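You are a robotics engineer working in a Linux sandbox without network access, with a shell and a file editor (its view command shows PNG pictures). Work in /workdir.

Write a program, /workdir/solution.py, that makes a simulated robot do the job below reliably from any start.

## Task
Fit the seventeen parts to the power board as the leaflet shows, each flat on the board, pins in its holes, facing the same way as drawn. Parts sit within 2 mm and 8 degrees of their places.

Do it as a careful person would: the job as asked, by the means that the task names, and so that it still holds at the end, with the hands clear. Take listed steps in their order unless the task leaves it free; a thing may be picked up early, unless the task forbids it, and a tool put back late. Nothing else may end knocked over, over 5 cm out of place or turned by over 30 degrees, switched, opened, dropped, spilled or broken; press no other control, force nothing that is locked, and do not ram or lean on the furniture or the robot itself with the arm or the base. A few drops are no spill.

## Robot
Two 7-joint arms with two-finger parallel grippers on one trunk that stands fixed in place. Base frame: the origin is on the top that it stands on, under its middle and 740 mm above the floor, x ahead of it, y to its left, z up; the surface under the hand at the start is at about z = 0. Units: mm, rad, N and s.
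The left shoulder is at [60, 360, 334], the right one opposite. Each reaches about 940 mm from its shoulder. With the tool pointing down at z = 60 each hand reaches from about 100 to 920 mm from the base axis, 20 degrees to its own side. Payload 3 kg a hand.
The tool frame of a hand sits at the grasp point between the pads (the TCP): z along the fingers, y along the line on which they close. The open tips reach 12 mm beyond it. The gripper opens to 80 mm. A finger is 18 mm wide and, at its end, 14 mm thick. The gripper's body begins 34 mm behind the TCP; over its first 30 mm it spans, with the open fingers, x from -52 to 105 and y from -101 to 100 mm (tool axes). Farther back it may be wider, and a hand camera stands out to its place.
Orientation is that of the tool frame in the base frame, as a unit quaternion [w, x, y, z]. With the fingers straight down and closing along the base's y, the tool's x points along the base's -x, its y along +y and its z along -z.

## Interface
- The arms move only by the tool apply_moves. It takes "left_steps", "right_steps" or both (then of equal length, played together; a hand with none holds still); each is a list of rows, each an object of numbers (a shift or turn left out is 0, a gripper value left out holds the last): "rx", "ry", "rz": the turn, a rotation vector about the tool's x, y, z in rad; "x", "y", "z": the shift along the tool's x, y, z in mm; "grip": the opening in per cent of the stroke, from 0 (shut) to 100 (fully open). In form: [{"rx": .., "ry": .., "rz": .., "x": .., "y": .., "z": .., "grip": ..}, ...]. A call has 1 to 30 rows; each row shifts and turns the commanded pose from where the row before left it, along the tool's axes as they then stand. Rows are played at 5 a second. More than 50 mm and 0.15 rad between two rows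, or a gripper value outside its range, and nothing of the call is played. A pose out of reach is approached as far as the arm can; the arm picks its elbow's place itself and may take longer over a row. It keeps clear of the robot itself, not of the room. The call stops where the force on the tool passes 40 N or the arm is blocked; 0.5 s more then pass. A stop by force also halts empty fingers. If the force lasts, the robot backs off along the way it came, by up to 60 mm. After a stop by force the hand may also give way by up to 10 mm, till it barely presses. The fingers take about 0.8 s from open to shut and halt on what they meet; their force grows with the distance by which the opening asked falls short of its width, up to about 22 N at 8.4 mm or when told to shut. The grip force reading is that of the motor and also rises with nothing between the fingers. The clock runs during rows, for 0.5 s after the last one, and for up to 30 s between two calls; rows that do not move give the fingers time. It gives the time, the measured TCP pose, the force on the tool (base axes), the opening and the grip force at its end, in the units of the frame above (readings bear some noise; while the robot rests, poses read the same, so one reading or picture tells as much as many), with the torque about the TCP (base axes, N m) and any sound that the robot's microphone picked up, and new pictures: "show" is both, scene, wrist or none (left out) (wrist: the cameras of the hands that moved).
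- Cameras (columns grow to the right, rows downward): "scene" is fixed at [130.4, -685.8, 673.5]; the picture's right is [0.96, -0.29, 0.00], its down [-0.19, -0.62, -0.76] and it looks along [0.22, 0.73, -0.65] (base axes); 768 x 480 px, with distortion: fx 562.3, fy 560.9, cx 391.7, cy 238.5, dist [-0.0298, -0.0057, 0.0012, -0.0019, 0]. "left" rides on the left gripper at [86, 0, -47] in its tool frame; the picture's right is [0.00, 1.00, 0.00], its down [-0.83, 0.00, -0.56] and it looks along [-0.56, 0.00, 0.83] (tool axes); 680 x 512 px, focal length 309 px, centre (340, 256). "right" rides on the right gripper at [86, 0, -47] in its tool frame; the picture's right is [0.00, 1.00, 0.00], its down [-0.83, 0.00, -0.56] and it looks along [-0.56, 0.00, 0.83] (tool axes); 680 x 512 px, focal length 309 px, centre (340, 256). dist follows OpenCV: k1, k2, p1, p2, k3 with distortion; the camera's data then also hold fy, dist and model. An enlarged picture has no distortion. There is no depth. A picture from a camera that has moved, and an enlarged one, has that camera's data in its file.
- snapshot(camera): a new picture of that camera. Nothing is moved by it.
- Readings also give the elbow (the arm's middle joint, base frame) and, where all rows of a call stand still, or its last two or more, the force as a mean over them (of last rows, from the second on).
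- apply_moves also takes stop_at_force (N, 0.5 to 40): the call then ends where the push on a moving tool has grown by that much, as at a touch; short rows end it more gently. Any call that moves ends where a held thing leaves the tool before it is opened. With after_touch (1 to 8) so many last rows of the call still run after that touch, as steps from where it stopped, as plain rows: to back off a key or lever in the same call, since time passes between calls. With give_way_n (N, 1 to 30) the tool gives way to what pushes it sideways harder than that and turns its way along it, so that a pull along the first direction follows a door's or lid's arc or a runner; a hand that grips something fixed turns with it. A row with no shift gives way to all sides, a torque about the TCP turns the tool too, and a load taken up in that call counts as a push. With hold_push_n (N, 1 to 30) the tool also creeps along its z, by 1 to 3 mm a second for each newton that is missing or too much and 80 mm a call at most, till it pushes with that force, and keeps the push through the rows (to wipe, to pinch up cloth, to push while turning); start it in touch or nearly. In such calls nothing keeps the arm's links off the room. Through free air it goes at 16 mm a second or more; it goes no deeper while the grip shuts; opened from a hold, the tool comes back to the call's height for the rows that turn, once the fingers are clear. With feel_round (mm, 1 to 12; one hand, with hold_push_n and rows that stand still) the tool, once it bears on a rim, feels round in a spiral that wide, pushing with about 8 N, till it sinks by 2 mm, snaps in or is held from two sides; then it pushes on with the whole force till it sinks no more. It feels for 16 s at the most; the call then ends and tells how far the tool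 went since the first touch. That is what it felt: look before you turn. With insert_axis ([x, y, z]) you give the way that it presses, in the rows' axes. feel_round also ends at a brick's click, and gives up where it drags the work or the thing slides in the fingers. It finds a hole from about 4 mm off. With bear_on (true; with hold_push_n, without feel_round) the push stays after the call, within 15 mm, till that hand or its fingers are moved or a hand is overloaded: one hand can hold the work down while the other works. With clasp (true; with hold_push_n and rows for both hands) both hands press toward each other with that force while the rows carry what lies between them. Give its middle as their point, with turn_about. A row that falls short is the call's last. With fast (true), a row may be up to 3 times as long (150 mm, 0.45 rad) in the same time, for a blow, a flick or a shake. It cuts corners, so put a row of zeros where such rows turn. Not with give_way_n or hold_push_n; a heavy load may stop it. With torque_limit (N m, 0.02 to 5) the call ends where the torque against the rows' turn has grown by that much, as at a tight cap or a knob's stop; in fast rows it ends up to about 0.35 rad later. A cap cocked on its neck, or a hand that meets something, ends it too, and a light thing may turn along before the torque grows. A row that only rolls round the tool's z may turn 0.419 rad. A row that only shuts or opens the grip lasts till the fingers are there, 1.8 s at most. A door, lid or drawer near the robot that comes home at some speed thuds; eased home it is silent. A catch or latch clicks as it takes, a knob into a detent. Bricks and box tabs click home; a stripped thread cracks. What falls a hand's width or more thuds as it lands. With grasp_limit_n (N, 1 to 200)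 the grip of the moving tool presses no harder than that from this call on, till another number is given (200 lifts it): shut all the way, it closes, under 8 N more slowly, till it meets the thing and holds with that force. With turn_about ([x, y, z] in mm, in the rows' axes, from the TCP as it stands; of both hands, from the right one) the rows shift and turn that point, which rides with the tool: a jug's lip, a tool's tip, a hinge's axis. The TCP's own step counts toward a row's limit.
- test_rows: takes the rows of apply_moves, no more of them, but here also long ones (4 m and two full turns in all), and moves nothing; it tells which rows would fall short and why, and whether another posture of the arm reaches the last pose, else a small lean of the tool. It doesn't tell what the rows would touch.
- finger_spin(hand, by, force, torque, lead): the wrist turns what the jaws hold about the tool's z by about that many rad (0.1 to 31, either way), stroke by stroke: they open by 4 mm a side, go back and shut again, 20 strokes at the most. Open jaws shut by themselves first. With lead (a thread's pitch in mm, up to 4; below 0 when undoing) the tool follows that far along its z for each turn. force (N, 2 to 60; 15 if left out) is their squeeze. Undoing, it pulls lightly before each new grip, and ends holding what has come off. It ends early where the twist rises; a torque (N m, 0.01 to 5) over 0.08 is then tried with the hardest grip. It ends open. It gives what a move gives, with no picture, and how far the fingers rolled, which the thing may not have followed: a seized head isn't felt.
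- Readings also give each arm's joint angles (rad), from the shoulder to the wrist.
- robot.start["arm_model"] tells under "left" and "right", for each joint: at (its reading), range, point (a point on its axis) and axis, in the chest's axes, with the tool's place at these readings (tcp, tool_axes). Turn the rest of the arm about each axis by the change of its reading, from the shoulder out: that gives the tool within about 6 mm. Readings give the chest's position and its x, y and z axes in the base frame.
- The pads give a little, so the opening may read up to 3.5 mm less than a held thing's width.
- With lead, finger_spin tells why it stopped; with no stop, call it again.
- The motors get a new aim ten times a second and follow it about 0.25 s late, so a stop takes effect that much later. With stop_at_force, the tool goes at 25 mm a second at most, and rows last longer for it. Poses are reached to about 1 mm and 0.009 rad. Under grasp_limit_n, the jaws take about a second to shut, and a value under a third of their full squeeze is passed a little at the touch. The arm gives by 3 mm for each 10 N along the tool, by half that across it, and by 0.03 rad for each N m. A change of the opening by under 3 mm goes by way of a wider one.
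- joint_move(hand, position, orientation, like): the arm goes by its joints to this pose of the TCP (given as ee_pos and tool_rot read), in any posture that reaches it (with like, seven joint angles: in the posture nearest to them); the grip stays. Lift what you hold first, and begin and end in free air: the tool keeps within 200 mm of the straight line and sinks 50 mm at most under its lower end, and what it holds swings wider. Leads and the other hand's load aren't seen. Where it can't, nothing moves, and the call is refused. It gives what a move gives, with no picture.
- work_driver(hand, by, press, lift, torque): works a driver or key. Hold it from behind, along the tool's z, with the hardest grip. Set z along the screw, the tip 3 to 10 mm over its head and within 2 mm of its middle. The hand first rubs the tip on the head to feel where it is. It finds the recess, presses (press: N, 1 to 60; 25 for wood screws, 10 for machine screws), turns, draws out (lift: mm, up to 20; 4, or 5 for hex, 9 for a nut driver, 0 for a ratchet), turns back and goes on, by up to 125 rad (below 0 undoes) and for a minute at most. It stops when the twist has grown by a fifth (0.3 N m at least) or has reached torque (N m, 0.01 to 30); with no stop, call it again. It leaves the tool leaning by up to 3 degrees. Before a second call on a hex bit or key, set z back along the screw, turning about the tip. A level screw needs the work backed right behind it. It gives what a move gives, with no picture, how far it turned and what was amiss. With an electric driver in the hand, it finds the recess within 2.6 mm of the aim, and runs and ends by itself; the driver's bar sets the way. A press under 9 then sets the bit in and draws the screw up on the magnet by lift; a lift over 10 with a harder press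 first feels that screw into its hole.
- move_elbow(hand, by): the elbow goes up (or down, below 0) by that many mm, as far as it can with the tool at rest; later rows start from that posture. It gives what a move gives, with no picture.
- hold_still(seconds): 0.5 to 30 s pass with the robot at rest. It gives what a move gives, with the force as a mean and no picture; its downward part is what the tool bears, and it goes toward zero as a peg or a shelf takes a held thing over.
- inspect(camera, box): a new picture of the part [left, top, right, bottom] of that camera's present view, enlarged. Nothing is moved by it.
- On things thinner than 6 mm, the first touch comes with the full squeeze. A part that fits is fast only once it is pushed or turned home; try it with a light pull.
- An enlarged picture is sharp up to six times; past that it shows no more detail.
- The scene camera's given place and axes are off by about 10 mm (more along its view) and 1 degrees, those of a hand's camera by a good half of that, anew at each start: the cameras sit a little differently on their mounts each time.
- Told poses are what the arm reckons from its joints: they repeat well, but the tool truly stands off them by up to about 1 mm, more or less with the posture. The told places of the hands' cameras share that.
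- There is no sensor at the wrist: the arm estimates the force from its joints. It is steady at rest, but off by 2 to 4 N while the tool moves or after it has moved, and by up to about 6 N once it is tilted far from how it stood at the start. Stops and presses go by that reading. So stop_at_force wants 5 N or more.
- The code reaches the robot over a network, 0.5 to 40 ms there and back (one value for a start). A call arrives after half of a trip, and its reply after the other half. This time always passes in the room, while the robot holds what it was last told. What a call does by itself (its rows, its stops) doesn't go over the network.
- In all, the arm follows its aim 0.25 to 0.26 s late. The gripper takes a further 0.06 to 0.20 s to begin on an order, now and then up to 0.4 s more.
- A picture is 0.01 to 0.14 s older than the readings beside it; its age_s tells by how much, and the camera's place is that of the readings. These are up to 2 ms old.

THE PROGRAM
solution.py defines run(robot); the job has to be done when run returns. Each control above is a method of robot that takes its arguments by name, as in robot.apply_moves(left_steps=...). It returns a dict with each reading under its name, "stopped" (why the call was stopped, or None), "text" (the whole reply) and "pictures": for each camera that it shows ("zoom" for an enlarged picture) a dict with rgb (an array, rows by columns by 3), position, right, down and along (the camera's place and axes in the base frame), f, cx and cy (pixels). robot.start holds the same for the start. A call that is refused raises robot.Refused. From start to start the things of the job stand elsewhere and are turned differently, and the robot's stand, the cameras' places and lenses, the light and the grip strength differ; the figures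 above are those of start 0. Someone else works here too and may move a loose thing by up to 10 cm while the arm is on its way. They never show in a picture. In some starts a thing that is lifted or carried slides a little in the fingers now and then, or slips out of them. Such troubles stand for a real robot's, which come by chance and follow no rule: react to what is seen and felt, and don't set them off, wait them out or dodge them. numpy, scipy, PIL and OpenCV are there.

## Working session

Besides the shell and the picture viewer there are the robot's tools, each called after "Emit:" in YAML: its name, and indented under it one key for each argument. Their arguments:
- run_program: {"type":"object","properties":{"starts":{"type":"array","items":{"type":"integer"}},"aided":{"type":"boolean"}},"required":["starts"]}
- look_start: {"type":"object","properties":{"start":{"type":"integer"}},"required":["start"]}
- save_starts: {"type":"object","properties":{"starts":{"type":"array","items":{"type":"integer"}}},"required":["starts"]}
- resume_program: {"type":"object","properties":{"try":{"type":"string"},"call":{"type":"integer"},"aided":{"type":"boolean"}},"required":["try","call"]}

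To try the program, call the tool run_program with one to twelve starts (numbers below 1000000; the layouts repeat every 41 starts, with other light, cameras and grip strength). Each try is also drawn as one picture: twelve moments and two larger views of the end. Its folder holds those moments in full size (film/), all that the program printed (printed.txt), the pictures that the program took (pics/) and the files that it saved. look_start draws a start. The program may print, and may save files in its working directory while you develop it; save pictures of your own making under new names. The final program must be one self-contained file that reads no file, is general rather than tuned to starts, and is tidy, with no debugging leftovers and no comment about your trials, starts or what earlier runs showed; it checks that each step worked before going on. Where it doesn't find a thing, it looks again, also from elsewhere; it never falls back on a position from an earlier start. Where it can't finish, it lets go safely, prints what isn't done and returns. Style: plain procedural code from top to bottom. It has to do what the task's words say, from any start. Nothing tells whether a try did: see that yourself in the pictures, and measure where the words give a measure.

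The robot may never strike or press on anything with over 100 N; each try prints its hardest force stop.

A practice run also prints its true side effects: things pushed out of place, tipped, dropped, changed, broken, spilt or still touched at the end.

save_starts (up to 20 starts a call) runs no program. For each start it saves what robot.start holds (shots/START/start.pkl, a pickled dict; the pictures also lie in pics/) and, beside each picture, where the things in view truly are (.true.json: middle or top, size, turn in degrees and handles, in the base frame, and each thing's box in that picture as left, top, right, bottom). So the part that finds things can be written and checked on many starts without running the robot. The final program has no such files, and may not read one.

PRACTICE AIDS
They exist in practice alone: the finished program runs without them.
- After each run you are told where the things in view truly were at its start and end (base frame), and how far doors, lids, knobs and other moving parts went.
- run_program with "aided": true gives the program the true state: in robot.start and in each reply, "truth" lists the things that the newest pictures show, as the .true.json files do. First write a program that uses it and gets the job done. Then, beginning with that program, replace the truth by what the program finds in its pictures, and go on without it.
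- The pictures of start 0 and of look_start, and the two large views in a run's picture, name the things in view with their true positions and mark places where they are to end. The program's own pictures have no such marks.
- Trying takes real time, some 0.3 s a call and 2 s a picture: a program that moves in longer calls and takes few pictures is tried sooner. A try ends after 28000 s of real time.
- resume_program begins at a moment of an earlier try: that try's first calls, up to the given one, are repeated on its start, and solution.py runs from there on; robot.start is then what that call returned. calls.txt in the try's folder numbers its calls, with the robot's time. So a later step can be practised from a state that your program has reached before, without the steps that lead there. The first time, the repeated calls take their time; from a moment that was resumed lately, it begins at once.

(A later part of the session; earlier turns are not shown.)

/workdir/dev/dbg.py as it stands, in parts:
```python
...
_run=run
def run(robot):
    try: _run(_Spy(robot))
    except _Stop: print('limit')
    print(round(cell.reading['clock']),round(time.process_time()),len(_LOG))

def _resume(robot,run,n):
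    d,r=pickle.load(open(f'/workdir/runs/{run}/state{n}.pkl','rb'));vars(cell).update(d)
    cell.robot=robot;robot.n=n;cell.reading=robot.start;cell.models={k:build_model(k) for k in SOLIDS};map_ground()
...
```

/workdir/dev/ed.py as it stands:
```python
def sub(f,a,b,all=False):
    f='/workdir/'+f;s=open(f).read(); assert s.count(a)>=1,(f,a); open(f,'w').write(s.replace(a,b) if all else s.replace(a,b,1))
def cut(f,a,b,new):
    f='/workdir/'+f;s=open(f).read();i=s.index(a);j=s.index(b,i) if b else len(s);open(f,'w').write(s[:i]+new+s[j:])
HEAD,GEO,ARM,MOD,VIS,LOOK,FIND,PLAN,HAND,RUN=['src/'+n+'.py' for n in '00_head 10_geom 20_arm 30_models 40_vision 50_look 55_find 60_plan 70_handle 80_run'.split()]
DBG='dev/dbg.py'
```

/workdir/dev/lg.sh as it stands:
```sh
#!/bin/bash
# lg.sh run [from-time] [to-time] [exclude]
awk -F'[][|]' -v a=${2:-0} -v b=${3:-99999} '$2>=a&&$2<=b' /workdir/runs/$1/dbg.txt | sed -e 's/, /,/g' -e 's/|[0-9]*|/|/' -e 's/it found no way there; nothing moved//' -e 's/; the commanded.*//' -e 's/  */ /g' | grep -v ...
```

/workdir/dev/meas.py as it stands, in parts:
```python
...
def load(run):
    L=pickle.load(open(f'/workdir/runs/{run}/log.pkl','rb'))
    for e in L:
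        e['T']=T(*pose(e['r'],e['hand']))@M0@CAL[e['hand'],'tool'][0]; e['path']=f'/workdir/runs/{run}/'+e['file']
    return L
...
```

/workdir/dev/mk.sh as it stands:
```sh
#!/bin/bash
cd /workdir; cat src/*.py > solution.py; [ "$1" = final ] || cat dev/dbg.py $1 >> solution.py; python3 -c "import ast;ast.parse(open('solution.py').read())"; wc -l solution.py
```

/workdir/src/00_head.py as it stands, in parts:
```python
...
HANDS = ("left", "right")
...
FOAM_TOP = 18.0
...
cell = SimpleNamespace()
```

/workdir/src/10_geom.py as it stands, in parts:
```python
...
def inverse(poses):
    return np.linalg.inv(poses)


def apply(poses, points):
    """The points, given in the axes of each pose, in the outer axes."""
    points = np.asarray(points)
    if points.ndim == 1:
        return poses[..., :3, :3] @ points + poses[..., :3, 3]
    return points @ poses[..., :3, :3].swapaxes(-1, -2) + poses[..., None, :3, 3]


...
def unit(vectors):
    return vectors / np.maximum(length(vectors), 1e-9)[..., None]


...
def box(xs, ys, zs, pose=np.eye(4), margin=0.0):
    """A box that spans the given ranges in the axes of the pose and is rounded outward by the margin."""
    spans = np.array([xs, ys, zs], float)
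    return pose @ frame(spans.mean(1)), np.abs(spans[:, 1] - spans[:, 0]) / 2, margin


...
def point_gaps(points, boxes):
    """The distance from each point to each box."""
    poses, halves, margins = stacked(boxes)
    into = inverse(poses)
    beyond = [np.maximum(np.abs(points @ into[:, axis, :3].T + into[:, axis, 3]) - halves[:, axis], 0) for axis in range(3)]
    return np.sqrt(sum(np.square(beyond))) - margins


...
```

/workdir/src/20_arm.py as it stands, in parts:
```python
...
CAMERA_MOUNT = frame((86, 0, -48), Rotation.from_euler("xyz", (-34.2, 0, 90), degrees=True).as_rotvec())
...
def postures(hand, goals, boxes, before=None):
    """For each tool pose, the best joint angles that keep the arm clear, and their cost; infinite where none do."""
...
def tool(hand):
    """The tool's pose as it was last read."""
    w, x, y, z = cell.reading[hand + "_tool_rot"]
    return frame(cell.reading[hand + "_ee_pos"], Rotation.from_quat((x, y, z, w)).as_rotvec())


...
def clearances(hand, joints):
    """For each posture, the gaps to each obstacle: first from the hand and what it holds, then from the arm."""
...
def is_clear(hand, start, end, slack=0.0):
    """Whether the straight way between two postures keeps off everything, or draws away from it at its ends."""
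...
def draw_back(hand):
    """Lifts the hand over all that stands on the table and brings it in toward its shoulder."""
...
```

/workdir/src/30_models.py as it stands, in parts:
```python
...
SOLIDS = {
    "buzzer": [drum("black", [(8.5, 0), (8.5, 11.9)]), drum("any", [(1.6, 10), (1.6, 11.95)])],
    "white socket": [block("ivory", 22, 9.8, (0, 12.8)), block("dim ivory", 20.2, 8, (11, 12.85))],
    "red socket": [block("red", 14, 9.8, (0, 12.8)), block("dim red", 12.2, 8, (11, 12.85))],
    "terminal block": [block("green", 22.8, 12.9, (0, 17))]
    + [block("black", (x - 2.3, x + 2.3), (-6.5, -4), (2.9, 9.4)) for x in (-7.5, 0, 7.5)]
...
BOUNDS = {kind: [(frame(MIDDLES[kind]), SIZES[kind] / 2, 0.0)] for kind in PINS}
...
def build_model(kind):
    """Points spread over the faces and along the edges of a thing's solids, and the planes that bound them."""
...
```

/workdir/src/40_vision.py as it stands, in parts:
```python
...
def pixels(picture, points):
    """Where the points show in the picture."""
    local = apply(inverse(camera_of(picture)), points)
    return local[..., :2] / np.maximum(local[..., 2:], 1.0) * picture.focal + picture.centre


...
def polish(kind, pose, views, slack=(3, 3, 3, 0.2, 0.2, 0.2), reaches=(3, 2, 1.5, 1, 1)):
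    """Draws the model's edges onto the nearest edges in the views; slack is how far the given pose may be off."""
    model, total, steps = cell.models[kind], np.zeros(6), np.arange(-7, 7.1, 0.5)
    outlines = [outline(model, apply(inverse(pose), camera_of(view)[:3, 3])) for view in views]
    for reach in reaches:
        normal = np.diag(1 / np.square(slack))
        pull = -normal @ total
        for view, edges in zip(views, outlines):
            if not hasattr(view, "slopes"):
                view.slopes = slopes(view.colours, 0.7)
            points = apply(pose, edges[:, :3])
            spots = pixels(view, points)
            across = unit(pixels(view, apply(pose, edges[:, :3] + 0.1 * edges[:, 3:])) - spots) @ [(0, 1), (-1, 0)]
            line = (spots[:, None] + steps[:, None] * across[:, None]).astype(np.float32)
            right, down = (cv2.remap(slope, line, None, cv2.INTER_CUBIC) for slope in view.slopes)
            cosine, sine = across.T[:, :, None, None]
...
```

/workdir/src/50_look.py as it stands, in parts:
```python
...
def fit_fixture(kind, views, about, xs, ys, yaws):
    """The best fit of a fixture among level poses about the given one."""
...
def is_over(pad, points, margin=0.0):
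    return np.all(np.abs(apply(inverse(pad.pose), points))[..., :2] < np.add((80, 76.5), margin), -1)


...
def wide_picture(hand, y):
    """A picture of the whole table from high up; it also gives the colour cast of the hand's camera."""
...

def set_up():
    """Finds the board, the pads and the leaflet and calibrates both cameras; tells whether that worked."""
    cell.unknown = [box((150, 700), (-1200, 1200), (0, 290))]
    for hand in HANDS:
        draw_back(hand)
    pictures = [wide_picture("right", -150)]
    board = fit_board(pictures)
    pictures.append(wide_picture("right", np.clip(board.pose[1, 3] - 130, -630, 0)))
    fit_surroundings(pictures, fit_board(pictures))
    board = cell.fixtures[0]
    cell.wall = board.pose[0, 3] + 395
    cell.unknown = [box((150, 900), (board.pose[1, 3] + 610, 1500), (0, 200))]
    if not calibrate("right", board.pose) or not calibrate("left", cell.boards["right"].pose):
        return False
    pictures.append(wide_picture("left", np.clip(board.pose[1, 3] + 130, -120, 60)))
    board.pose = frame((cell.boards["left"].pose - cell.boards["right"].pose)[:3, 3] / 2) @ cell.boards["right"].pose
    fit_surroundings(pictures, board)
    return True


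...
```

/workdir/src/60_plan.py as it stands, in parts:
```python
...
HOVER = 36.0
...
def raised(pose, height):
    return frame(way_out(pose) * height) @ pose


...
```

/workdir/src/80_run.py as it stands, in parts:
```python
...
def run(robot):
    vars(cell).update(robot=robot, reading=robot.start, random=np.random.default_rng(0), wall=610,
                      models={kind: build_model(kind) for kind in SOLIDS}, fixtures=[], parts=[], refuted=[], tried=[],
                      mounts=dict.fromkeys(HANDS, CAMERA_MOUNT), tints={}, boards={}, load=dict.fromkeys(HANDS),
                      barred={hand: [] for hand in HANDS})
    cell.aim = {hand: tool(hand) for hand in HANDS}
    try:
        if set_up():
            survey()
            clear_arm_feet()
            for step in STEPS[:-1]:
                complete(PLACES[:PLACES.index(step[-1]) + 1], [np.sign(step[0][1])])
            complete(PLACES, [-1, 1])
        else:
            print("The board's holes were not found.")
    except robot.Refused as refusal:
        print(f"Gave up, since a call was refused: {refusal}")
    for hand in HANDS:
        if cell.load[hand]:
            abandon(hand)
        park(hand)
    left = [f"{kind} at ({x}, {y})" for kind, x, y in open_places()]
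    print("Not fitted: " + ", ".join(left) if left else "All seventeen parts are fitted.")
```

```bash
cd /workdir; ls runs/003_start0/pics | head -50; ls runs/005_start0 | head -60 | tr '\n' ' '; ls runs/004_start0 | tr '\n' ' '
```

```text
000_left.json
000_left.png
000_right.json
000_right.png
000_scene.json
000_scene.png
001_zoom.json
001_zoom.png
002_zoom.json
002_zoom.png
003_zoom.json
003_zoom.png
004_zoom.json
004_zoom.png
005_zoom.json
005_zoom.png
006_right.json
006_right.png
008_left.json
008_left.png
010_left.json
010_left.png
011_zoom.json
011_zoom.png
012_scene.json
012_scene.png
calls.txt film film.png log.pkl pics printed.txt solution.py v000_board.png v001_boardz.png v002_boardz.png v003_boardz.png v004_boardz.png v005_boardz.png v006_boardz.png v007_board.png v008_board.png v009_board.png v010_board.png v011_hs1.png v012_tr.png v013_rl2.png v014_tb2.png v015_hs1.png v016_tr.png v017_rl2.png v018_tb2.png v019_hs1.png v020_tr.png v021_rl2.png v022_tb2.png v023_hs1.png v024_tr.png v025_rl2.png v026_tb2.png v027_rl1.png v028_tb3.png v029_ws.png v030_rl1.png v031_tb3.png v032_ws.png v033_rl1.png v034_tb3.png v035_ws.png v036_rl1.png v037_tb3.png v038_ws.png v039_board.png v040_board.png v041_board.png v042_board.png v043_board.png v044_can2.png v045_ch.png v046_bz.png v047_can2.png v048_ch.png v049_bz.png v050_can2.png v051_ch.png v052_bz.png calls.txt film film.png log.pkl pics printed.txt solution.py v000_grip.png v001_grip.png v002_grip.png v003_grip.png v004_grip.png v005_grip.png v006_grip.png v007_grip.png v008_grip.png v009_grip.png 
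```

```bash
cd /workdir; dev/lg.sh 034_start20 830 1152 'measure_hold|fit_holes|holes_seen|is_seated True' 260
```

```text
[842|164] examine True r choke[211,-629,17]t1y138 q0.49 l142 moved [0.0,0.0] ERR[1.2,0.0,-0.2]t1y1
[852|165] pick_up False #677 BOARD c6.1 w23/23 t0,-0>-0 l0 q[0.18] w27.2
[852|165] -- move 683 choke[211,-629,17]t1y138
[862|168] examine True r choke[210,-629,17]t1y-42 q0.47 l153 moved [1.0,1.0] ERR[0.4,0.1,0.1]t1y1
[877|169] pick_up True #692 BOARD c6.6 w23/23 t-0,1>-0 l0 q[0.48] w20.8
[877|170] plan_end BOARD c4.2 w21/21 t-1,1>-1 l0
[877|170] low_way NONE
[880|170] REFUSED 705 joint_move right [0.38,0.13,-1.3,2.7,1.23,0.35,-2.26] [-0.9,0.32,0.85,2.53,1.91,-0.11,0.19] [469.0,-436.0,90.0]
[883|170] REFUSED 707 joint_move right [-0.26,0.22,-0.22,2.62,1.57,0.12,-1.03] [-0.9,0.32,0.85,2.53,1.91,-0.11,0.19] [469.0,-436.0,90.0]
[893|172] touch_down [ 0.4 -0.6 11.8] F[1.5,3.2,23.9] stop
[894|172] SHORT 716 right [6.52,0.0] [ 314.9 -402.2 86.1] [-0.86,0.29,0.87,2.66,2.51,-0.38,0.59] []
[981|196] survey 17 missing [] weak [('choke[311,-402,37]t2y91',0.23)]
[981|196] look_again [ 314. -402. 12.] 17 new ['film c[321,-730,29]t1y-162','transf[189,-282,13]t90y88','film c[412,-561,6]t94y146','can ca[182,-649,11]t89y-19','can ca[382,-751,11]t89y-1','heat s[347,16,8]t91y161','heat s[141,-63,7]t89y-92','choke[311,-402,37
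[981|196] insert FAILED
[981|196] -- move 794 choke[311,-402,37]t2y91
[1006|198] examine True r choke[312,-402,37]t1y89 q0.46 l147 moved [1.0,2.0] ERR[0.4,0.4,-0.5]t1y-1
[1006|198] fill ==== True ('choke',22,-3)
[1006|198] -- move 800 film c[321,-730,29]t1y-162
[1030|203] examine True r film c[321,-729,29]t1y-162 q0.76 l11 moved [1.0,1.0] ERR[1.0,0.7,1.0]t0y1
[1047|205] pried lift 0.0 a0
[1052|206] lift_out FAILED
[1064|209] look_again [ 321. -729. 29.] 17 new ['film c[321,-732,28]t4y-161']
[1064|209] pick_up False #815 BOARD c16.8 w11/11 t34,1>31 l-3 q[0.79] w25.6
[1064|209] -- move 840 film c[321,-732,28]t4y-161
[1087|214] examine True r film c[321,-732,29]t3y-160 q0.71 l13 moved [1.0,2.0] ERR[1.3,-0.0,0.4]t-0y1
[1104|216] pried lift 12.5 a28
[1110|216] SHORT 865 right [4.55,0.01] [ 302.6 -729.9 36.7] [-1.3,0.38,0.16,2.54,2.08,0.69,-0.17] []
[1113|217] pick_up True #855 BOARD c15.5 w26/26 t44,-3>36 l-9 q[0.71] w25.2
[1113|218] plan_end PAD c10.2 w26/26 t42,-3>40 l-3
[1121|220] touch_down [ 0.1 -0. 1.1] F[0.5,2.2,5.9] 
[1124|222] -- move 880 film c[314,-633,29]t0y-90
[1136|223] pick_up True #880 BOARD c4.2 w11/11 t34,0>34 l-0 q[0.79] w11.6
[1136|224] plan_end BOARD c2.9 w12/12 t34,-0>34 l-0
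[1147|226] touch_down [-0.5 -0.3 1.6] F[1.4,2.0,0.2] stop
[1149|227] press_home [0. 0. 0.] F[1.4,2.0,1.0] w11.6
[1151|228] fill ==== True ('film capacitor',22,-48)
[1151|228] -- move 906 film c[412,-561,6]t94y146
```

```bash
cd /workdir; python3 - <<'E'
import cv2,numpy as np,pickle
L=pickle.load(open('runs/034_start27/log.pkl','rb'))
N=[n for n,e in enumerate(L) if e['tag']=='check_board'][-6:]
a=[cv2.resize(cv2.imread(f'runs/003_start0/pics/{n:03d}_zoom.png'),(640,440)) for n in (5,11)]
b=[cv2.resize(cv2.imread(f'runs/034_start27/v{n:03d}.png')[::-1,::-1],(640,480)) for n in (N[0],N[3])]
cv2.imwrite('/tmp/m.png',np.vstack([np.hstack(a),np.hstack(b)]))
E
dev/lg.sh 034_start28 140 390 'fit_holes|holes_seen|is_seated True' 200
```

```text
[149|33] survey 17 missing [] weak []
[149|33] -- move 115 relay[190,-341,13]t0y-27
[194|35] examine True l relay[191,-341,13]t1y-27 q0.70 l110 moved [0.0,1.0] ERR[-0.3,0.1,-0.2]t1y-0
[211|37] find_skew [ -6. 1. -13.] [-0.7,-0.2,0.9,-0.2,0.6,0.3]
[211|37] pick_up True #125 PAD c22.5 w15/22 t-23,0>-23 l0 q[0.69] w15.4
[211|38] measure_hold [] [-0.1,0.1,0.0,0.0,-0.1,0.0] ERR[1.4,0.7,0.5]t1y4
[211|38] plan_end PAD c8.8 w16/16 t-22,0>-23 l0
[217|40] measure_hold [] [0.0,0.1,0.1,-0.0,-0.3,-0.0] ERR[1.1,-0.5,0.3]t-1y3
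[221|40] touch_down [-0.4 0.2 6. ] F[0.0,1.1,-1.3] stop
[238|40] feel_for_holes [ 4.3 1.3 -7. ] F[-0.3,1.8,5.5] 
[238|41] measure_hold [] [-0.3,-0.5,-0.3,0.0,2.0,-0.0] ERR[3.9,0.2,-6.1]t-19y0
[241|41] SHORT 151 left [4.56,0.01] [ 340.9 -248.5 70.8] [0.67,0.91,0.5,1.51,-0.06,1.01,-2.08] []
[241|42] is_seated False relay -0.03 ERR[7.0,0.2,0.5]t0y1
[241|42] -- move 152 buzzer[369,-792,24]t1y-39
[256|45] examine True r buzzer[369,-792,24]t1y-33 q0.85 l15 moved [0.0,1.0] ERR[0.3,-0.0,-0.1]t1y57
[268|47] pried lift 11.5 a31
[268|47] STOPPED 172 apply_moves stopped in row 28 (right hand): the held thing left the tool
[280|48] find_pad r -746 [-4.0,-4.1,-0.0,-0.0,-0.0,0.3]
[286|50] look_again [ 370. -792. 6.] 17 new ['buzzer[365,-795,24]t1y180']
[286|50] pick_up False #163 BOARD c8.8 w17/17 t-22,-1>-23 l0 q[0.57] w0.0
[286|50] -- move 184 buzzer[365,-795,24]t1y180
[296|53] examine True r buzzer[365,-795,24]t1y12 q0.84 l19 moved [0.0,1.0] ERR[0.3,-0.4,-0.2]t1y-78
[304|55] pried lift 11.5 a31
[313|55] SHORT 202 right [4.3,0.02] [ 361.3 -786.2 37.1] [-2.24,1.05,1.03,2.33,-2.45,0.56,0.67] []
[314|55] SHORT 203 right [5.38,0.01] [ 362. -785.4 53.3] [-2.26,1.03,1.05,2.35,-2.45,0.57,0.68] []
[315|56] pick_up True #193 BOARD c7.4 w17/17 t-23,-1>-23 l0 q[0.48] w15.4
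[315|57] measure_hold [] [3.6,-0.3,4.6,-3.4,-0.4,-8.3] ERR[-0.7,-0.6,0.8]t-3y-74
[315|57] plan_end BOARD c2.6 w16/16 t-22,-1>-22 l0
[322|59] measure_hold [] [-0.1,-0.0,0.0,17.8,-0.4,44.6] ERR[0.8,-1.0,-0.2]t-3y59
[326|59] touch_down [ 0.3 -1. 6.1] F[0.7,0.4,-1.9] stop
[343|59] feel_for_holes [ 1.3 2.2 -2.4] F[-2.1,0.0,5.5] 
[345|60] measure_hold [] [-2.2,0.2,0.7,6.0,-27.0,41.8] ERR[0.0,0.8,-0.3]t-0y15
[349|60] touch_down [0.9 0.8 4.8] F[-0.7,1.1,1.3] stop
[366|60] feel_for_holes [ 0.5 -3.1 -2. ] F[-0.3,1.5,6.2] 
[366|61] measure_hold [] [-0.7,0.0,-0.1,-8.6,-26.0,22.5] ERR[-0.3,0.3,-1.3]t-4y-5
[368|62] measure_hold [] [-0.1,-0.0,0.0,1.6,-0.4,-2.5] ERR[-0.3,0.5,-1.2]t-2y-3
[372|62] touch_down [-1.9 1.6 3.5] F[1.0,-0.5,-1.3] stop
[382|62] feel_for_holes [ 0.3 0.2 -2.1] F[-1.1,-0.6,-0.7] it sank and bears again,or is held fro
[382|63] measure_hold [] [-0.2,-0.1,-0.1,32.3,0.8,-50.5] ERR[-0.4,-0.0,-2.1]t-0y63
[384|63] press_home [ 0. 0.2 -0.1] F[-1.7,-0.1,-1.6] w15.4
[387|64] fill ==== True ('buzzer',58,0)
[387|64] -- move 233 white [411,-708,7]t169y57
```

View /tmp/m.png

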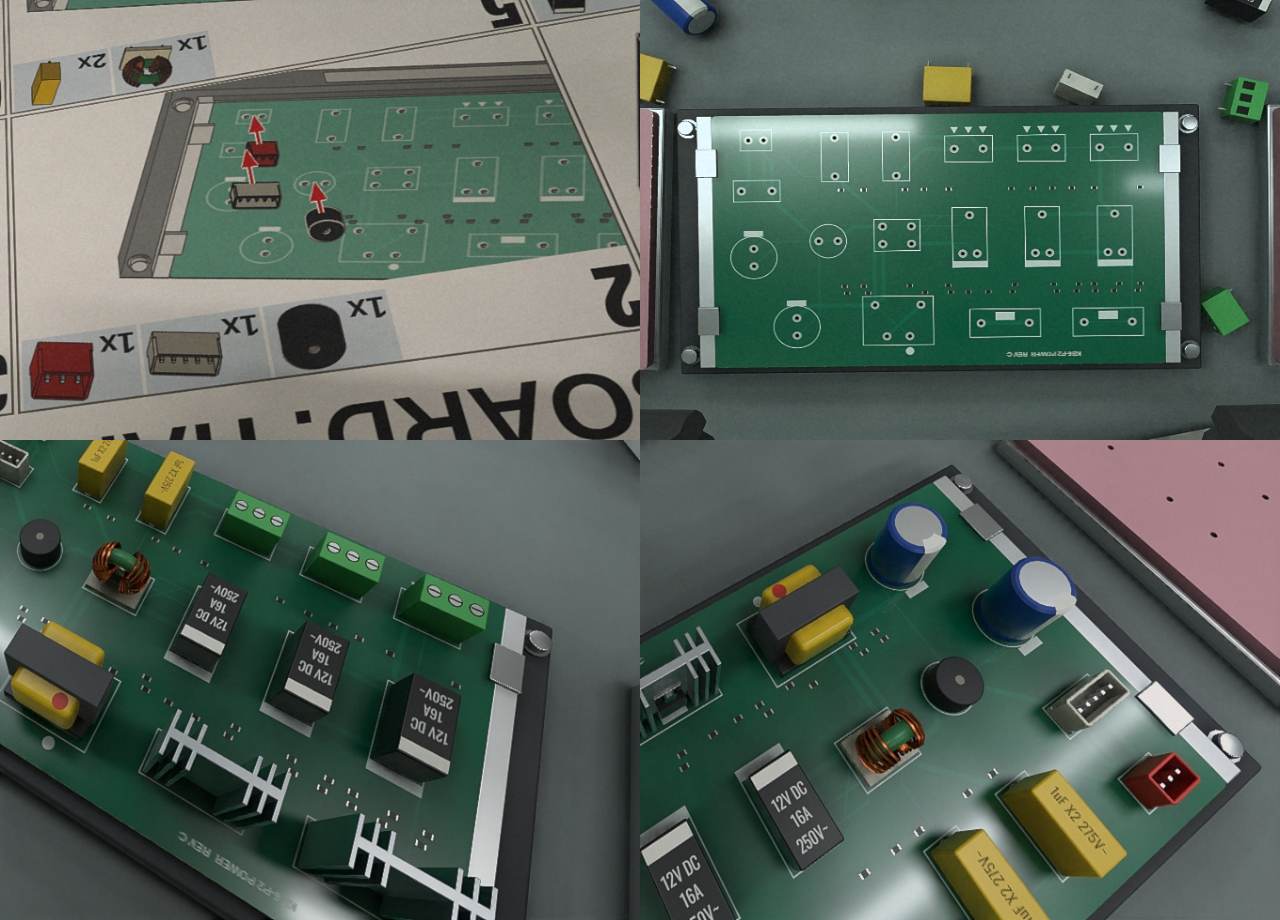

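```bash
cd /workdir; python3 - <<'E'
import cv2,numpy as np,pickle
a=[cv2.resize(cv2.imread(f'runs/003_start0/pics/{n:03d}_zoom.png')[::-1,::-1],(640,480)) for n in (1,2,3,4)]
cv2.imwrite('/tmp/m.png',np.vstack([np.hstack(a[:2]),np.hstack(a[2:])]))
E
```

```text
(no output)
```

View /tmp/m.png

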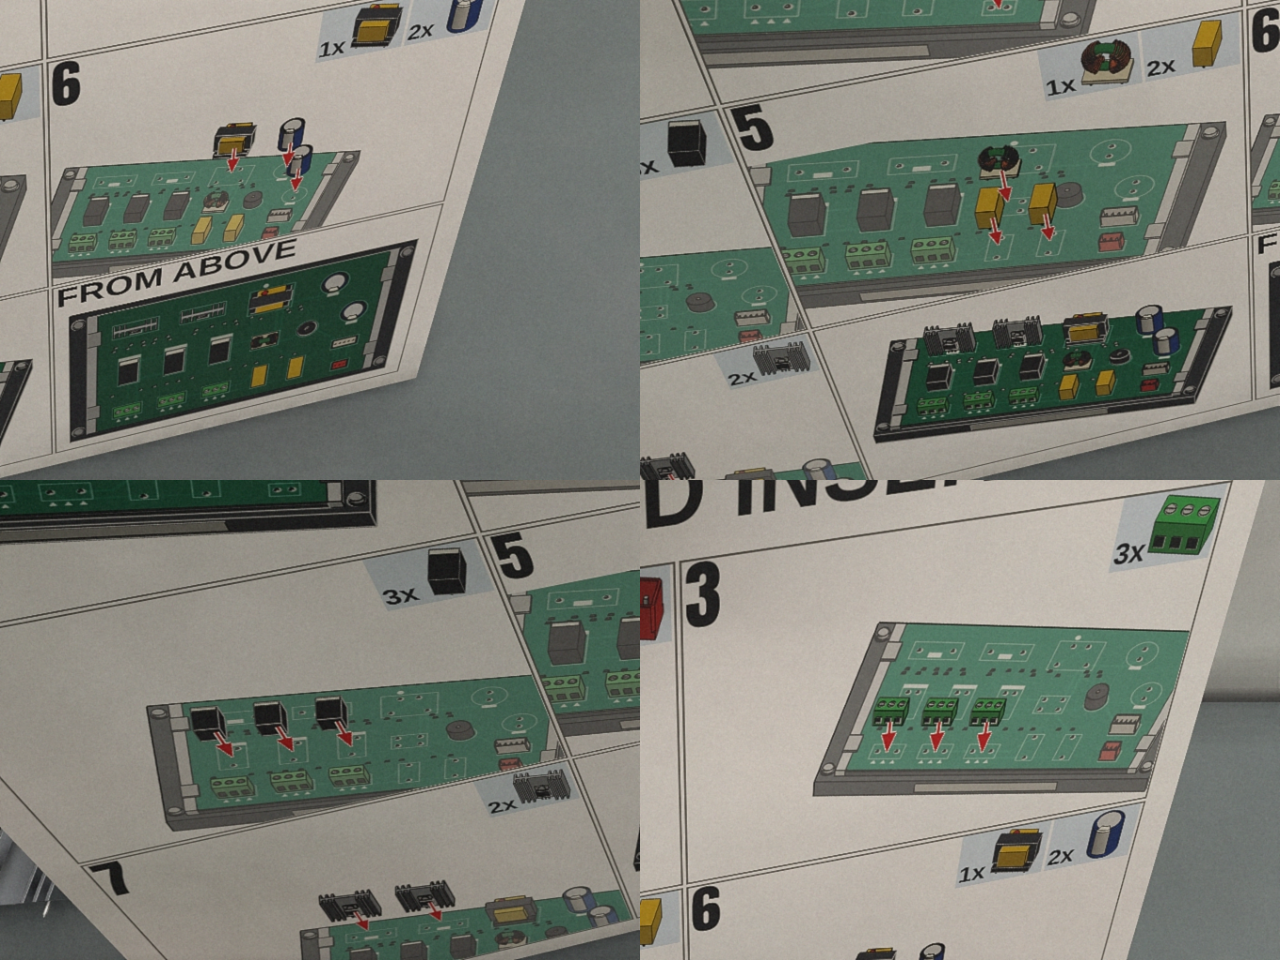

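```bash
cd /workdir; awk 'length>120{print FILENAME":"FNR": "$0}' src/*.py; python3 - <<'E'
import ast,glob,re
s=''.join(open(f).read() for f in sorted(glob.glob('/workdir/src/*.py')))
t=ast.parse(s)
names=[n.name for n in t.body if isinstance(n,ast.FunctionDef)]+[x.id for n in t.body if isinstance(n,ast.Assign) for tg in n.targets for x in ast.walk(tg) if isinstance(x,ast.Name)]
print('unused',[n for n in set(names) if len(re.findall(r'\b'+n+r'\b',s))<2])
print('nodoc',[n.name for n in t.body if isinstance(n,ast.FunctionDef) and not ast.get_docstring(n) and n.end_lineno-n.lineno>1])
E
python3 -m pyflakes --version; dev/lg.sh 034_start30 140 382 'fit_holes|holes_seen|is_seated True|measure_hold' 300 | head -20
```

```text
src/10_geom.py:67:     beyond = [np.maximum(np.abs(points @ into[:, axis, :3].T + into[:, axis, 3]) - halves[:, axis], 0) for axis in range(3)]
src/20_arm.py:64:     """For each tool pose, the joint angles with the wrist in steps all round the tool's axis; NaN where there are none."""
src/20_arm.py:243:         if good.all() and clearances(hand, way).min() > least and all(is_clear(hand, *leg) for leg in zip(way, way[1:])):
src/20_arm.py:293:     stops = np.array([*lifted[good], *[(heading, -0.45, 0, 2.15, 0, 1.45, roll) for heading in headings for roll in ends[:, 6]]])
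src/30_models.py:34:                     (-42, 67, 105, 157), (-155, -75, 100, 137), (70, 157, 8, 32), (-45, 45, 32, 70), (-186, -85, 18, 79)]
src/30_models.py:162:     areas = np.cumsum(np.maximum((faces[:, 3:6] * unit(eye - faces[:, :3])).sum(1) - 0.25, 0)) * 4.5 * model.spacing ** 2
src/30_models.py:164:     edges, faces = edges[np.searchsorted(lengths, shares * lengths[-1])], faces[np.searchsorted(areas, shares * areas[-1])]
src/40_vision.py:152:         lined = (field[..., 0] * (right ** 2 - down ** 2) + field[..., 1] * 2 * right * down) / (right ** 2 + down ** 2 + 1e-9)
src/40_vision.py:292:             worth = (here > before) * (here >= after) * here ** 2 / (here ** 2 + 6) * np.exp(-(steps[1:-1] / reach) ** 2 / 2)
src/40_vision.py:294:             offsets = steps[1:-1][at[1]] + 0.25 * (after - before)[at] / np.maximum((2 * here - before - after)[at], 1e-6)
src/40_vision.py:296:             moves = np.stack([((pixels(view, points + 0.1 * axis) - spots) * across).sum(1) * 10 for axis in np.eye(3)], 1)
src/50_look.py:47:     """For each hole in the picture, how much the board or pad round its expected place looks like one, every 0.25 mm."""
src/50_look.py:194:     things = [fit_fixture("pad", views, level, range(-120, 121, 20), side * np.arange(200, 381, 20), range(-126, -53, 12))
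src/55_find.py:52:     return min((point_gaps(apply(inverse(thing.pose), point), BOUNDS[thing.kind]).min() for thing in things), default=99)
src/60_plan.py:109:     return pad and part.pose[2, 2] > 0.75 and np.any((tips[:, 2] < FOAM_TOP - 1.5) & (tips[:, 2] > 6) & is_over(pad, tips, 2))
src/60_plan.py:113:     """The tool canted over the tip of a finger that holds the pad down, as far as there is room, and the lift that gives."""
src/60_plan.py:129:     """The ways to turn the tool to a pair of the part's faces; some are skewed, since the fingers square a narrow part."""
src/60_plan.py:161:     """The grasps, slid over the faces, that hold well and stay clear: their poses, costs and offsets from the middle."""
src/60_plan.py:301:     return all(postures(hand, np.array([pose, raised(pose, HOVER)]), boxes, joints)[1].max() < 32 for pose, joints in stops)
src/70_handle.py:130:     index = np.argmax((qualities - qualities[0] - doubts) * (qualities > 0.22) * (edges > edges[0] + (0, 0, 0.03, 0.03)))
src/70_handle.py:238:     """Whether the views show a part of that kind flat in its seat and facing the right way; one view must be plainer."""
unused []
nodoc ['in_range', 'rows_between', 'set_grip', 'ground_at', 'find_pads_near', 'fit_board', 'in_work_area', 'outer_faces', 'run']
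[168|37] look_again [285. 265. 9.] 16 new ['termin[285,283,7]t91y94']
[168|37] examine False l buzzer[285,265,9]t95y3 q-0.12 l-15 moved [0.0,0.0] ERR[19.5,544.0,-0.1]t4y21
[245|59] survey 17 missing [] weak []
[245|59] -- move 197 buzzer[267,-279,8]t90y161
[282|61] examine True r buzzer[266,-279,8]t90y161 q0.71 l34 moved [1.0,0.0] ERR[-0.5,0.1,-0.5]t-1y-1
[292|62] pick_up True #206 lay2 c20.7 w16/16 t27,-0>0 q[0.45] w10.9
[292|63] plan_end lay2 c14.4 w11/11 t23,-0>-3
[304|63] set_down True buzzer[330,-134,26]t90y136
[304|63] -- move 224 buzzer[330,-134,26]t90y136
[313|66] examine True r buzzer[330,-135,26]t91y120 q0.67 l13 moved [1.0,1.0] ERR[-0.0,0.1,0.4]t-0y-1
[328|67] pick_up True #233 lay1 c12.5 w17/17 t-42,0>48 q[0.59] w15.8
[328|68] plan_end lay1 c10.1 w16/16 t-41,6>48
[343|68] set_down True buzzer[331,-114,28]t0y-78
[343|68] -- move 256 buzzer[331,-114,28]t0y-78
[351|71] examine True r buzzer[331,-114,29]t1y-84 q0.86 l38 moved [0.0,1.0] ERR[-0.2,-0.9,0.4]t1y0
[362|72] pick_up True #265 BOARD c4.4 w17/17 t-22,1>-23 l0 q[0.63] w15.5
[362|73] plan_end BOARD c1.9 w16/16 t-22,1>-22 l0
[371|75] touch_down [ 0.3 -0.4 4.6] F[-1.0,-0.6,3.8] stop
[376|75] feel_for_holes [ 0. -0.6 -3.2] F[-2.9,-1.0,0.2] it sank and bears again,or is held fro
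[378|76] press_home [0. 0. 0.] F[-1.1,-1.2,-0.1] w15.5
python3.13: No module named pyflakes
```

```bash
cd /workdir; rm -rf /tmp/src_bak8; cp -r src /tmp/src_bak8; cat > /tmp/e.py <<'E'
exec(open('/workdir/dev/ed.py').read())
sub(GEO,'''    beyond = [np.maximum(np.abs(points @ into[:, axis, :3].T + into[:, axis, 3]) - halves[:, axis], 0) for axis in range(3)]
''','''    beyond = [np.maximum(np.abs(points @ into[:, axis, :3].T + into[:, axis, 3]) - halves[:, axis], 0)
              for axis in range(3)]
''')
sub(ARM,'''with the wrist in steps all round the tool's axis; NaN where there are none."""''','''with the wrist in steps round the tool's axis; NaN where none exist."""''')
sub(ARM,'''        if good.all() and clearances(hand, way).min() > least and all(is_clear(hand, *leg) for leg in zip(way, way[1:])):
''','''        legs = itertools.pairwise(way)
        if good.all() and clearances(hand, way).min() > least and all(is_clear(hand, *leg) for leg in legs):
''')
sub(ARM,'''    stops = np.array([*lifted[good], *[(heading, -0.45, 0, 2.15, 0, 1.45, roll) for heading in headings for roll in ends[:, 6]]])
''','''    high = [(heading, -0.45, 0, 2.15, 0, 1.45, roll) for heading in headings for roll in ends[:, 6]]
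    stops = np.array([*lifted[good], *high])
''')
sub(MOD,'''(70, 157, 8, 32), (-45, 45, 32, 70), (-186, -85, 18, 79)]''','''(70, 157, 8, 32), (-45, 45, 32, 70),
                    (-186, -85, 18, 79)]''')
sub(MOD,'''    areas = np.cumsum(np.maximum((faces[:, 3:6] * unit(eye - faces[:, :3])).sum(1) - 0.25, 0)) * 4.5 * model.spacing ** 2
''','''    facing = np.maximum((faces[:, 3:6] * unit(eye - faces[:, :3])).sum(1) - 0.25, 0)
    areas = np.cumsum(facing) * 4.5 * model.spacing ** 2
''')
sub(MOD,'''    edges, faces = edges[np.searchsorted(lengths, shares * lengths[-1])], faces[np.searchsorted(areas, shares * areas[-1])]
''','''    edges = edges[np.searchsorted(lengths, shares * lengths[-1])]
    faces = faces[np.searchsorted(areas, shares * areas[-1])]
''')
sub(VIS,'''        lined = (field[..., 0] * (right ** 2 - down ** 2) + field[..., 1] * 2 * right * down) / (right ** 2 + down ** 2 + 1e-9)
''','''        lined = field[..., 0] * (right ** 2 - down ** 2) + field[..., 1] * 2 * right * down
        lined /= right ** 2 + down ** 2 + 1e-9
''')
sub(VIS,'''            worth = (here > before) * (here >= after) * here ** 2 / (here ** 2 + 6) * np.exp(-(steps[1:-1] / reach) ** 2 / 2)
            at = np.arange(len(points)), worth.argmax(1)
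            offsets = steps[1:-1][at[1]] + 0.25 * (after - before)[at] / np.maximum((2 * here - before - after)[at], 1e-6)
''','''            worth = (here > before) * (here >= after) * here ** 2 / (here ** 2 + 6) * nearness
            at = np.arange(len(points)), worth.argmax(1)
            fine = 0.25 * (after - before)[at] / np.maximum((2 * here - before - after)[at], 1e-6)
            offsets = steps[1:-1][at[1]] + fine
''')
sub(VIS,'''        pull = -normal @ total
''','''        pull, nearness = -normal @ total, np.exp(-(steps[1:-1] / reach) ** 2 / 2)
''')
sub(VIS,'''            moves = np.stack([((pixels(view, points + 0.1 * axis) - spots) * across).sum(1) * 10 for axis in np.eye(3)], 1)
''','''            moves = 10 * ((pixels(view, points + 0.1 * np.eye(3)[:, None]) - spots) * across).sum(2).T
''')
sub(LOOK,'''"""For each hole in the picture, how much the board or pad round its expected place looks like one, every 0.25 mm."""''','''"""For each hole in the picture, how much the spots round its expected place look like one, every 0.25 mm."""''')
sub(LOOK,'''    things = [fit_fixture("pad", views, level, range(-120, 121, 20), side * np.arange(200, 381, 20), range(-126, -53, 12))
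              for side in (1, -1)]
''','''    aside = np.arange(200, 381, 20)
    things = [fit_fixture("pad", views, level, range(-120, 121, 20), ys, range(-126, -53, 12))
              for ys in (aside, -aside)]
''')
sub(FIND,'''    return min((point_gaps(apply(inverse(thing.pose), point), BOUNDS[thing.kind]).min() for thing in things), default=99)
''','''    gaps = [point_gaps(apply(inverse(thing.pose), point), BOUNDS[thing.kind]).min() for thing in things]
    return min(gaps, default=np.inf)
''')
sub(PLAN,'''    return pad and part.pose[2, 2] > 0.75 and np.any((tips[:, 2] < FOAM_TOP - 1.5) & (tips[:, 2] > 6) & is_over(pad, tips, 2))
''','''    sunk = (tips[:, 2] < FOAM_TOP - 1.5) & (tips[:, 2] > 6)
    return pad and part.pose[2, 2] > 0.75 and np.any(sunk & is_over(pad, tips, 2))
''')
sub(PLAN,'''"""The tool canted over the tip of a finger that holds the pad down, as far as there is room, and the lift that gives."""''','''"""The tool canted, as far as there is room, over a fingertip that holds the pad down, and the part's lift."""''')
sub(PLAN,'''some are skewed, since the fingers square a narrow part."""''','''some are skewed, as the fingers square it up."""''')
sub(PLAN,'''that hold well and stay clear: their poses, costs and offsets from the middle."""''','''that hold well and stay clear: poses, costs and offsets from the middle."""''')
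sub(PLAN,'''    return all(postures(hand, np.array([pose, raised(pose, HOVER)]), boxes, joints)[1].max() < 32 for pose, joints in stops)
''','''    return all(postures(hand, np.array([pose, raised(pose, HOVER)]), boxes, joints)[1].max() < 32
               for pose, joints in stops)
''')
sub(HAND,'''    index = np.argmax((qualities - qualities[0] - doubts) * (qualities > 0.22) * (edges > edges[0] + (0, 0, 0.03, 0.03)))
''','''    credible = (qualities > 0.22) & (edges > edges[0] + (0, 0, 0.03, 0.03))
    index = np.argmax((qualities - qualities[0] - doubts) * credible)
''')
sub(HAND,'''flat in its seat and facing the right way; one view must be plainer."""''','''flat in its seat and facing the right way."""''')
sub(LOOK,'''def set_up():
    """Finds the board, the pads and the leaflet and calibrates both cameras; tells whether that worked."""
    cell.unknown = [box((150, 700), (-1200, 1200), (0, 290))]
    for hand in HANDS:
        draw_back(hand)
    pictures = [wide_picture("right", -150)]
''','''def set_up(y):
    """Finds the board, the pads and the leaflet from a first look at y, and calibrates; tells whether that worked."""
    cell.fixtures, cell.wall, cell.unknown = [], 610, [box((150, 700), (-1200, 1200), (0, 290))]
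    cell.mounts = dict.fromkeys(HANDS, CAMERA_MOUNT)
    for hand in HANDS:
        draw_back(hand)
    pictures = [wide_picture("right", y)]
''')
cut(RUN,'def run(robot):','    try:','''def run(robot):
    """Finds the board and the parts, then fits and checks the parts step by step."""
    vars(cell).update(robot=robot, reading=robot.start, random=np.random.default_rng(0), tints={}, boards={}, parts=[],
                      refuted=[], tried=[], load=dict.fromkeys(HANDS), barred={hand: [] for hand in HANDS})
    cell.models = {kind: build_model(kind) for kind in SOLIDS}
    cell.aim = {hand: tool(hand) for hand in HANDS}
''')
sub(RUN,'''        if set_up():
''','''        if any(set_up(y) for y in (-150, -450, 0)):
''')
E
python3 /tmp/e.py; awk 'length>120{print FILENAME":"FNR": "$0}' src/*.py
cat > /tmp/x.py <<'E'
_LIMIT[0]=2600
E
cat > /tmp/x2.py <<'E'
_LIMIT[0]=200
_c=calibrate;_n=[0]
def calibrate(h,g):
    _n[0]+=1
    return _c(h,g) and _n[0] not in (1,3)
E
dev/mk.sh /tmp/x2.py
```

```text
2275 solution.py
```

Emit:
run_program:
  starts: [110,109]
  aided: true

```text
start 110: the program ran to its end; ended at 202 s after 145 calls; force stops 0; side effects: none; picture: runs/035_start110/film.png
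truly, at the start (base frame, mm): heat sink middle [412.0, -435.0, 7.0], turned -177.0 degrees; transformer middle [191.0, -257.0, 18.0], turned -113.0 degrees; striped relay middle [242.0, -121.0, 15.0], turned 6.0 degrees; striped relay middle [191.0, -341.0, 11.0], turned -27.0 degrees; striped relay middle [408.0, -119.0, 11.0], turned -64.0 degrees; terminal block middle [214.0, -92.0, 7.0], turned -96.0 degrees; terminal block middle [415.0, -488.0, 7.0], turned 91.0 degrees; terminal block middle [205.0, -434.0, 7.0], turned -157.0 degrees; can capacitor middle [157.0, -684.0, 11.0], turned -108.0 degrees; can capacitor middle [213.0, -701.0, 17.0], turned 150.0 degrees; ring choke middle [294.0, -879.0, 15.0], turned 89.0 degrees; film capacitor middle [219.0, -806.0, 6.0], turned 69.0 degrees; film capacitor middle [175.0, -602.0, 6.0], turned -47.0 degrees; round buzzer middle [369.0, -792.0, 22.0], turned -90.0 degrees; wide white socket middle [409.0, -708.0, 9.0], turned 57.0 degrees; small red socket middle [454.0, -882.0, 5.0], turned -124.0 degrees
truly, at the end (base frame, mm): heat sink middle [294.0, -98.0, 7.0], turned -29.0 degrees; heat sink middle [412.0, -435.0, 7.0], turned -177.0 degrees; transformer middle [191.0, -257.0, 18.0], turned -113.0 degrees; striped relay middle [242.0, -121.0, 15.0], turned 6.0 degrees; striped relay middle [191.0, -341.0, 11.0], turned -27.0 degrees; striped relay middle [408.0, -119.0, 11.0], turned -64.0 degrees; terminal block middle [214.0, -92.0, 7.0], turned -96.0 degrees; terminal block middle [415.0, -488.0, 7.0], turned 91.0 degrees; terminal block middle [205.0, -434.0, 7.0], turned -157.0 degrees; can capacitor middle [157.0, -684.0, 11.0], turned -108.0 degrees; can capacitor middle [213.0, -701.0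, 17.0], turned 150.0 degrees; ring choke middle [294.0, -879.0, 15.0], turned 89.0 degrees; film capacitor middle [219.0, -806.0, 6.0], turned 69.0 degrees; film capacitor middle [175.0, -602.0, 6.0], turned -47.0 degrees; round buzzer middle [369.0, -792.0, 22.0], turned -90.0 degrees; wide white socket middle [409.0, -708.0, 9.0], turned 57.0 degrees
limit
202 16 38

start 109: the program ran to its end; ended at 201 s after 172 calls; force stops 0; side effects: none; picture: runs/035_start109/film.png
truly, at the start (base frame, mm): heat sink middle [354.0, 282.0, 13.0], turned 90.0 degrees; heat sink middle [352.0, 512.0, 7.0], turned 165.0 degrees; transformer middle [433.0, 498.0, 18.0], turned 109.0 degrees; striped relay middle [186.0, 147.0, 11.0], turned -178.0 degrees; striped relay middle [294.0, 500.0, 11.0], turned -170.0 degrees; striped relay middle [209.0, 489.0, 11.0], turned -179.0 degrees; terminal block middle [442.0, 355.0, 7.0], turned -127.0 degrees; terminal block middle [426.0, 191.0, 11.0], turned 94.0 degrees; terminal block middle [247.0, 289.0, 9.0], turned 0.0 degrees; can capacitor middle [186.0, -185.0, 11.0], turned -168.0 degrees; can capacitor middle [160.0, -91.0, 11.0], turned -156.0 degrees; ring choke middle [440.0, -132.0, 15.0], turned -41.0 degrees; film capacitor middle [201.0, 98.0, 6.0], turned -172.0 degrees; film capacitor middle [389.0, -280.0, 6.0], turned -156.0 degrees; round buzzer middle [407.0, 107.0, 8.0], turned 70.0 degrees; wide white socket middle [219.0, -49.0, 9.0], turned 2.0 degrees
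truly, at the end (base frame, mm): heat sink middle [354.0, 282.0, 13.0], turned 90.0 degrees; heat sink middle [352.0, 512.0, 7.0], turned 165.0 degrees; transformer middle [433.0, 498.0, 18.0], turned 109.0 degrees; striped relay middle [186.0, 147.0, 11.0], turned -178.0 degrees; striped relay middle [294.0, 500.0, 11.0], turned -170.0 degrees; striped relay middle [209.0, 489.0, 11.0], turned -179.0 degrees; terminal block middle [442.0, 355.0, 7.0], turned -127.0 degrees; terminal block middle [426.0, 191.0, 11.0], turned 94.0 degrees; terminal block middle [247.0, 289.0, 9.0], turned 0.0 degrees; can capacitor middle [186.0, -185.0, 11.0], turned -168.0 degrees; can capacitor middle [160.0, -91.0, 11.0], turned -156.0 degrees; ring choke middle [440.0, -132.0, 15.0], turned -41.0 degrees; film capacitor middle [201.0, 98.0, 6.0], turned -172.0 degrees; film capacitor middle [389.0, -280.0, 6.0], turned -156.0 degrees; round buzzer middle [407.0, 107.0, 8.0], turned 70.0 degrees; wide white socket middle [219.0, -49.0, 9.0], turned 2.0 degrees
limit
201 17 47
```

```bash
cd /workdir; cut -c1-200 runs/035_start1{10,09}/dbg.txt; dev/mk.sh /tmp/x.py
```

```text
[34|4|6] calibrate True right [ 0.8 -2.6 -7.2] [ 315.1 -480.1   24. ]
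[61|8|12] calibrate True right [ 0.8 -2.7 -7.3] [ 315.4 -480.    24. ]
[93|9|16] calibrate True left [ -5.1  -2.  -13.6] [ 314.2 -479.8   24. ]
[94|9|16] SHORT 67 left [135.22, 0.0] [ 319.7 -385.2  430. ] [1.19, 1.04, 0.14, 0.54, -0.13, 1.57, -0.31] []
[128|12|22] calibrate True right [ 0.9 -2.7 -7.4] [ 315.3 -479.8   24. ]
[160|14|26] calibrate True left [ -4.8  -2.1 -13.6] [ 314.2 -479.7   24. ]
[30|5|6] calibrate True right [ 4.1 -1.1 -3.2] [315.2 119.8  24. ]
[59|8|12] calibrate True right [ 4.3 -0.9 -3.3] [315.1 119.6  24. ]
[79|9|16] calibrate True left [-2.   5.4  0.2] [315.1 119.9  24. ]
[110|13|22] calibrate True right [ 4.2 -0.9 -3.1] [315.1 119.7  24. ]
[128|14|26] calibrate True left [-2.   5.4  0.2] [315.  119.9  24. ]
2271 solution.py
```

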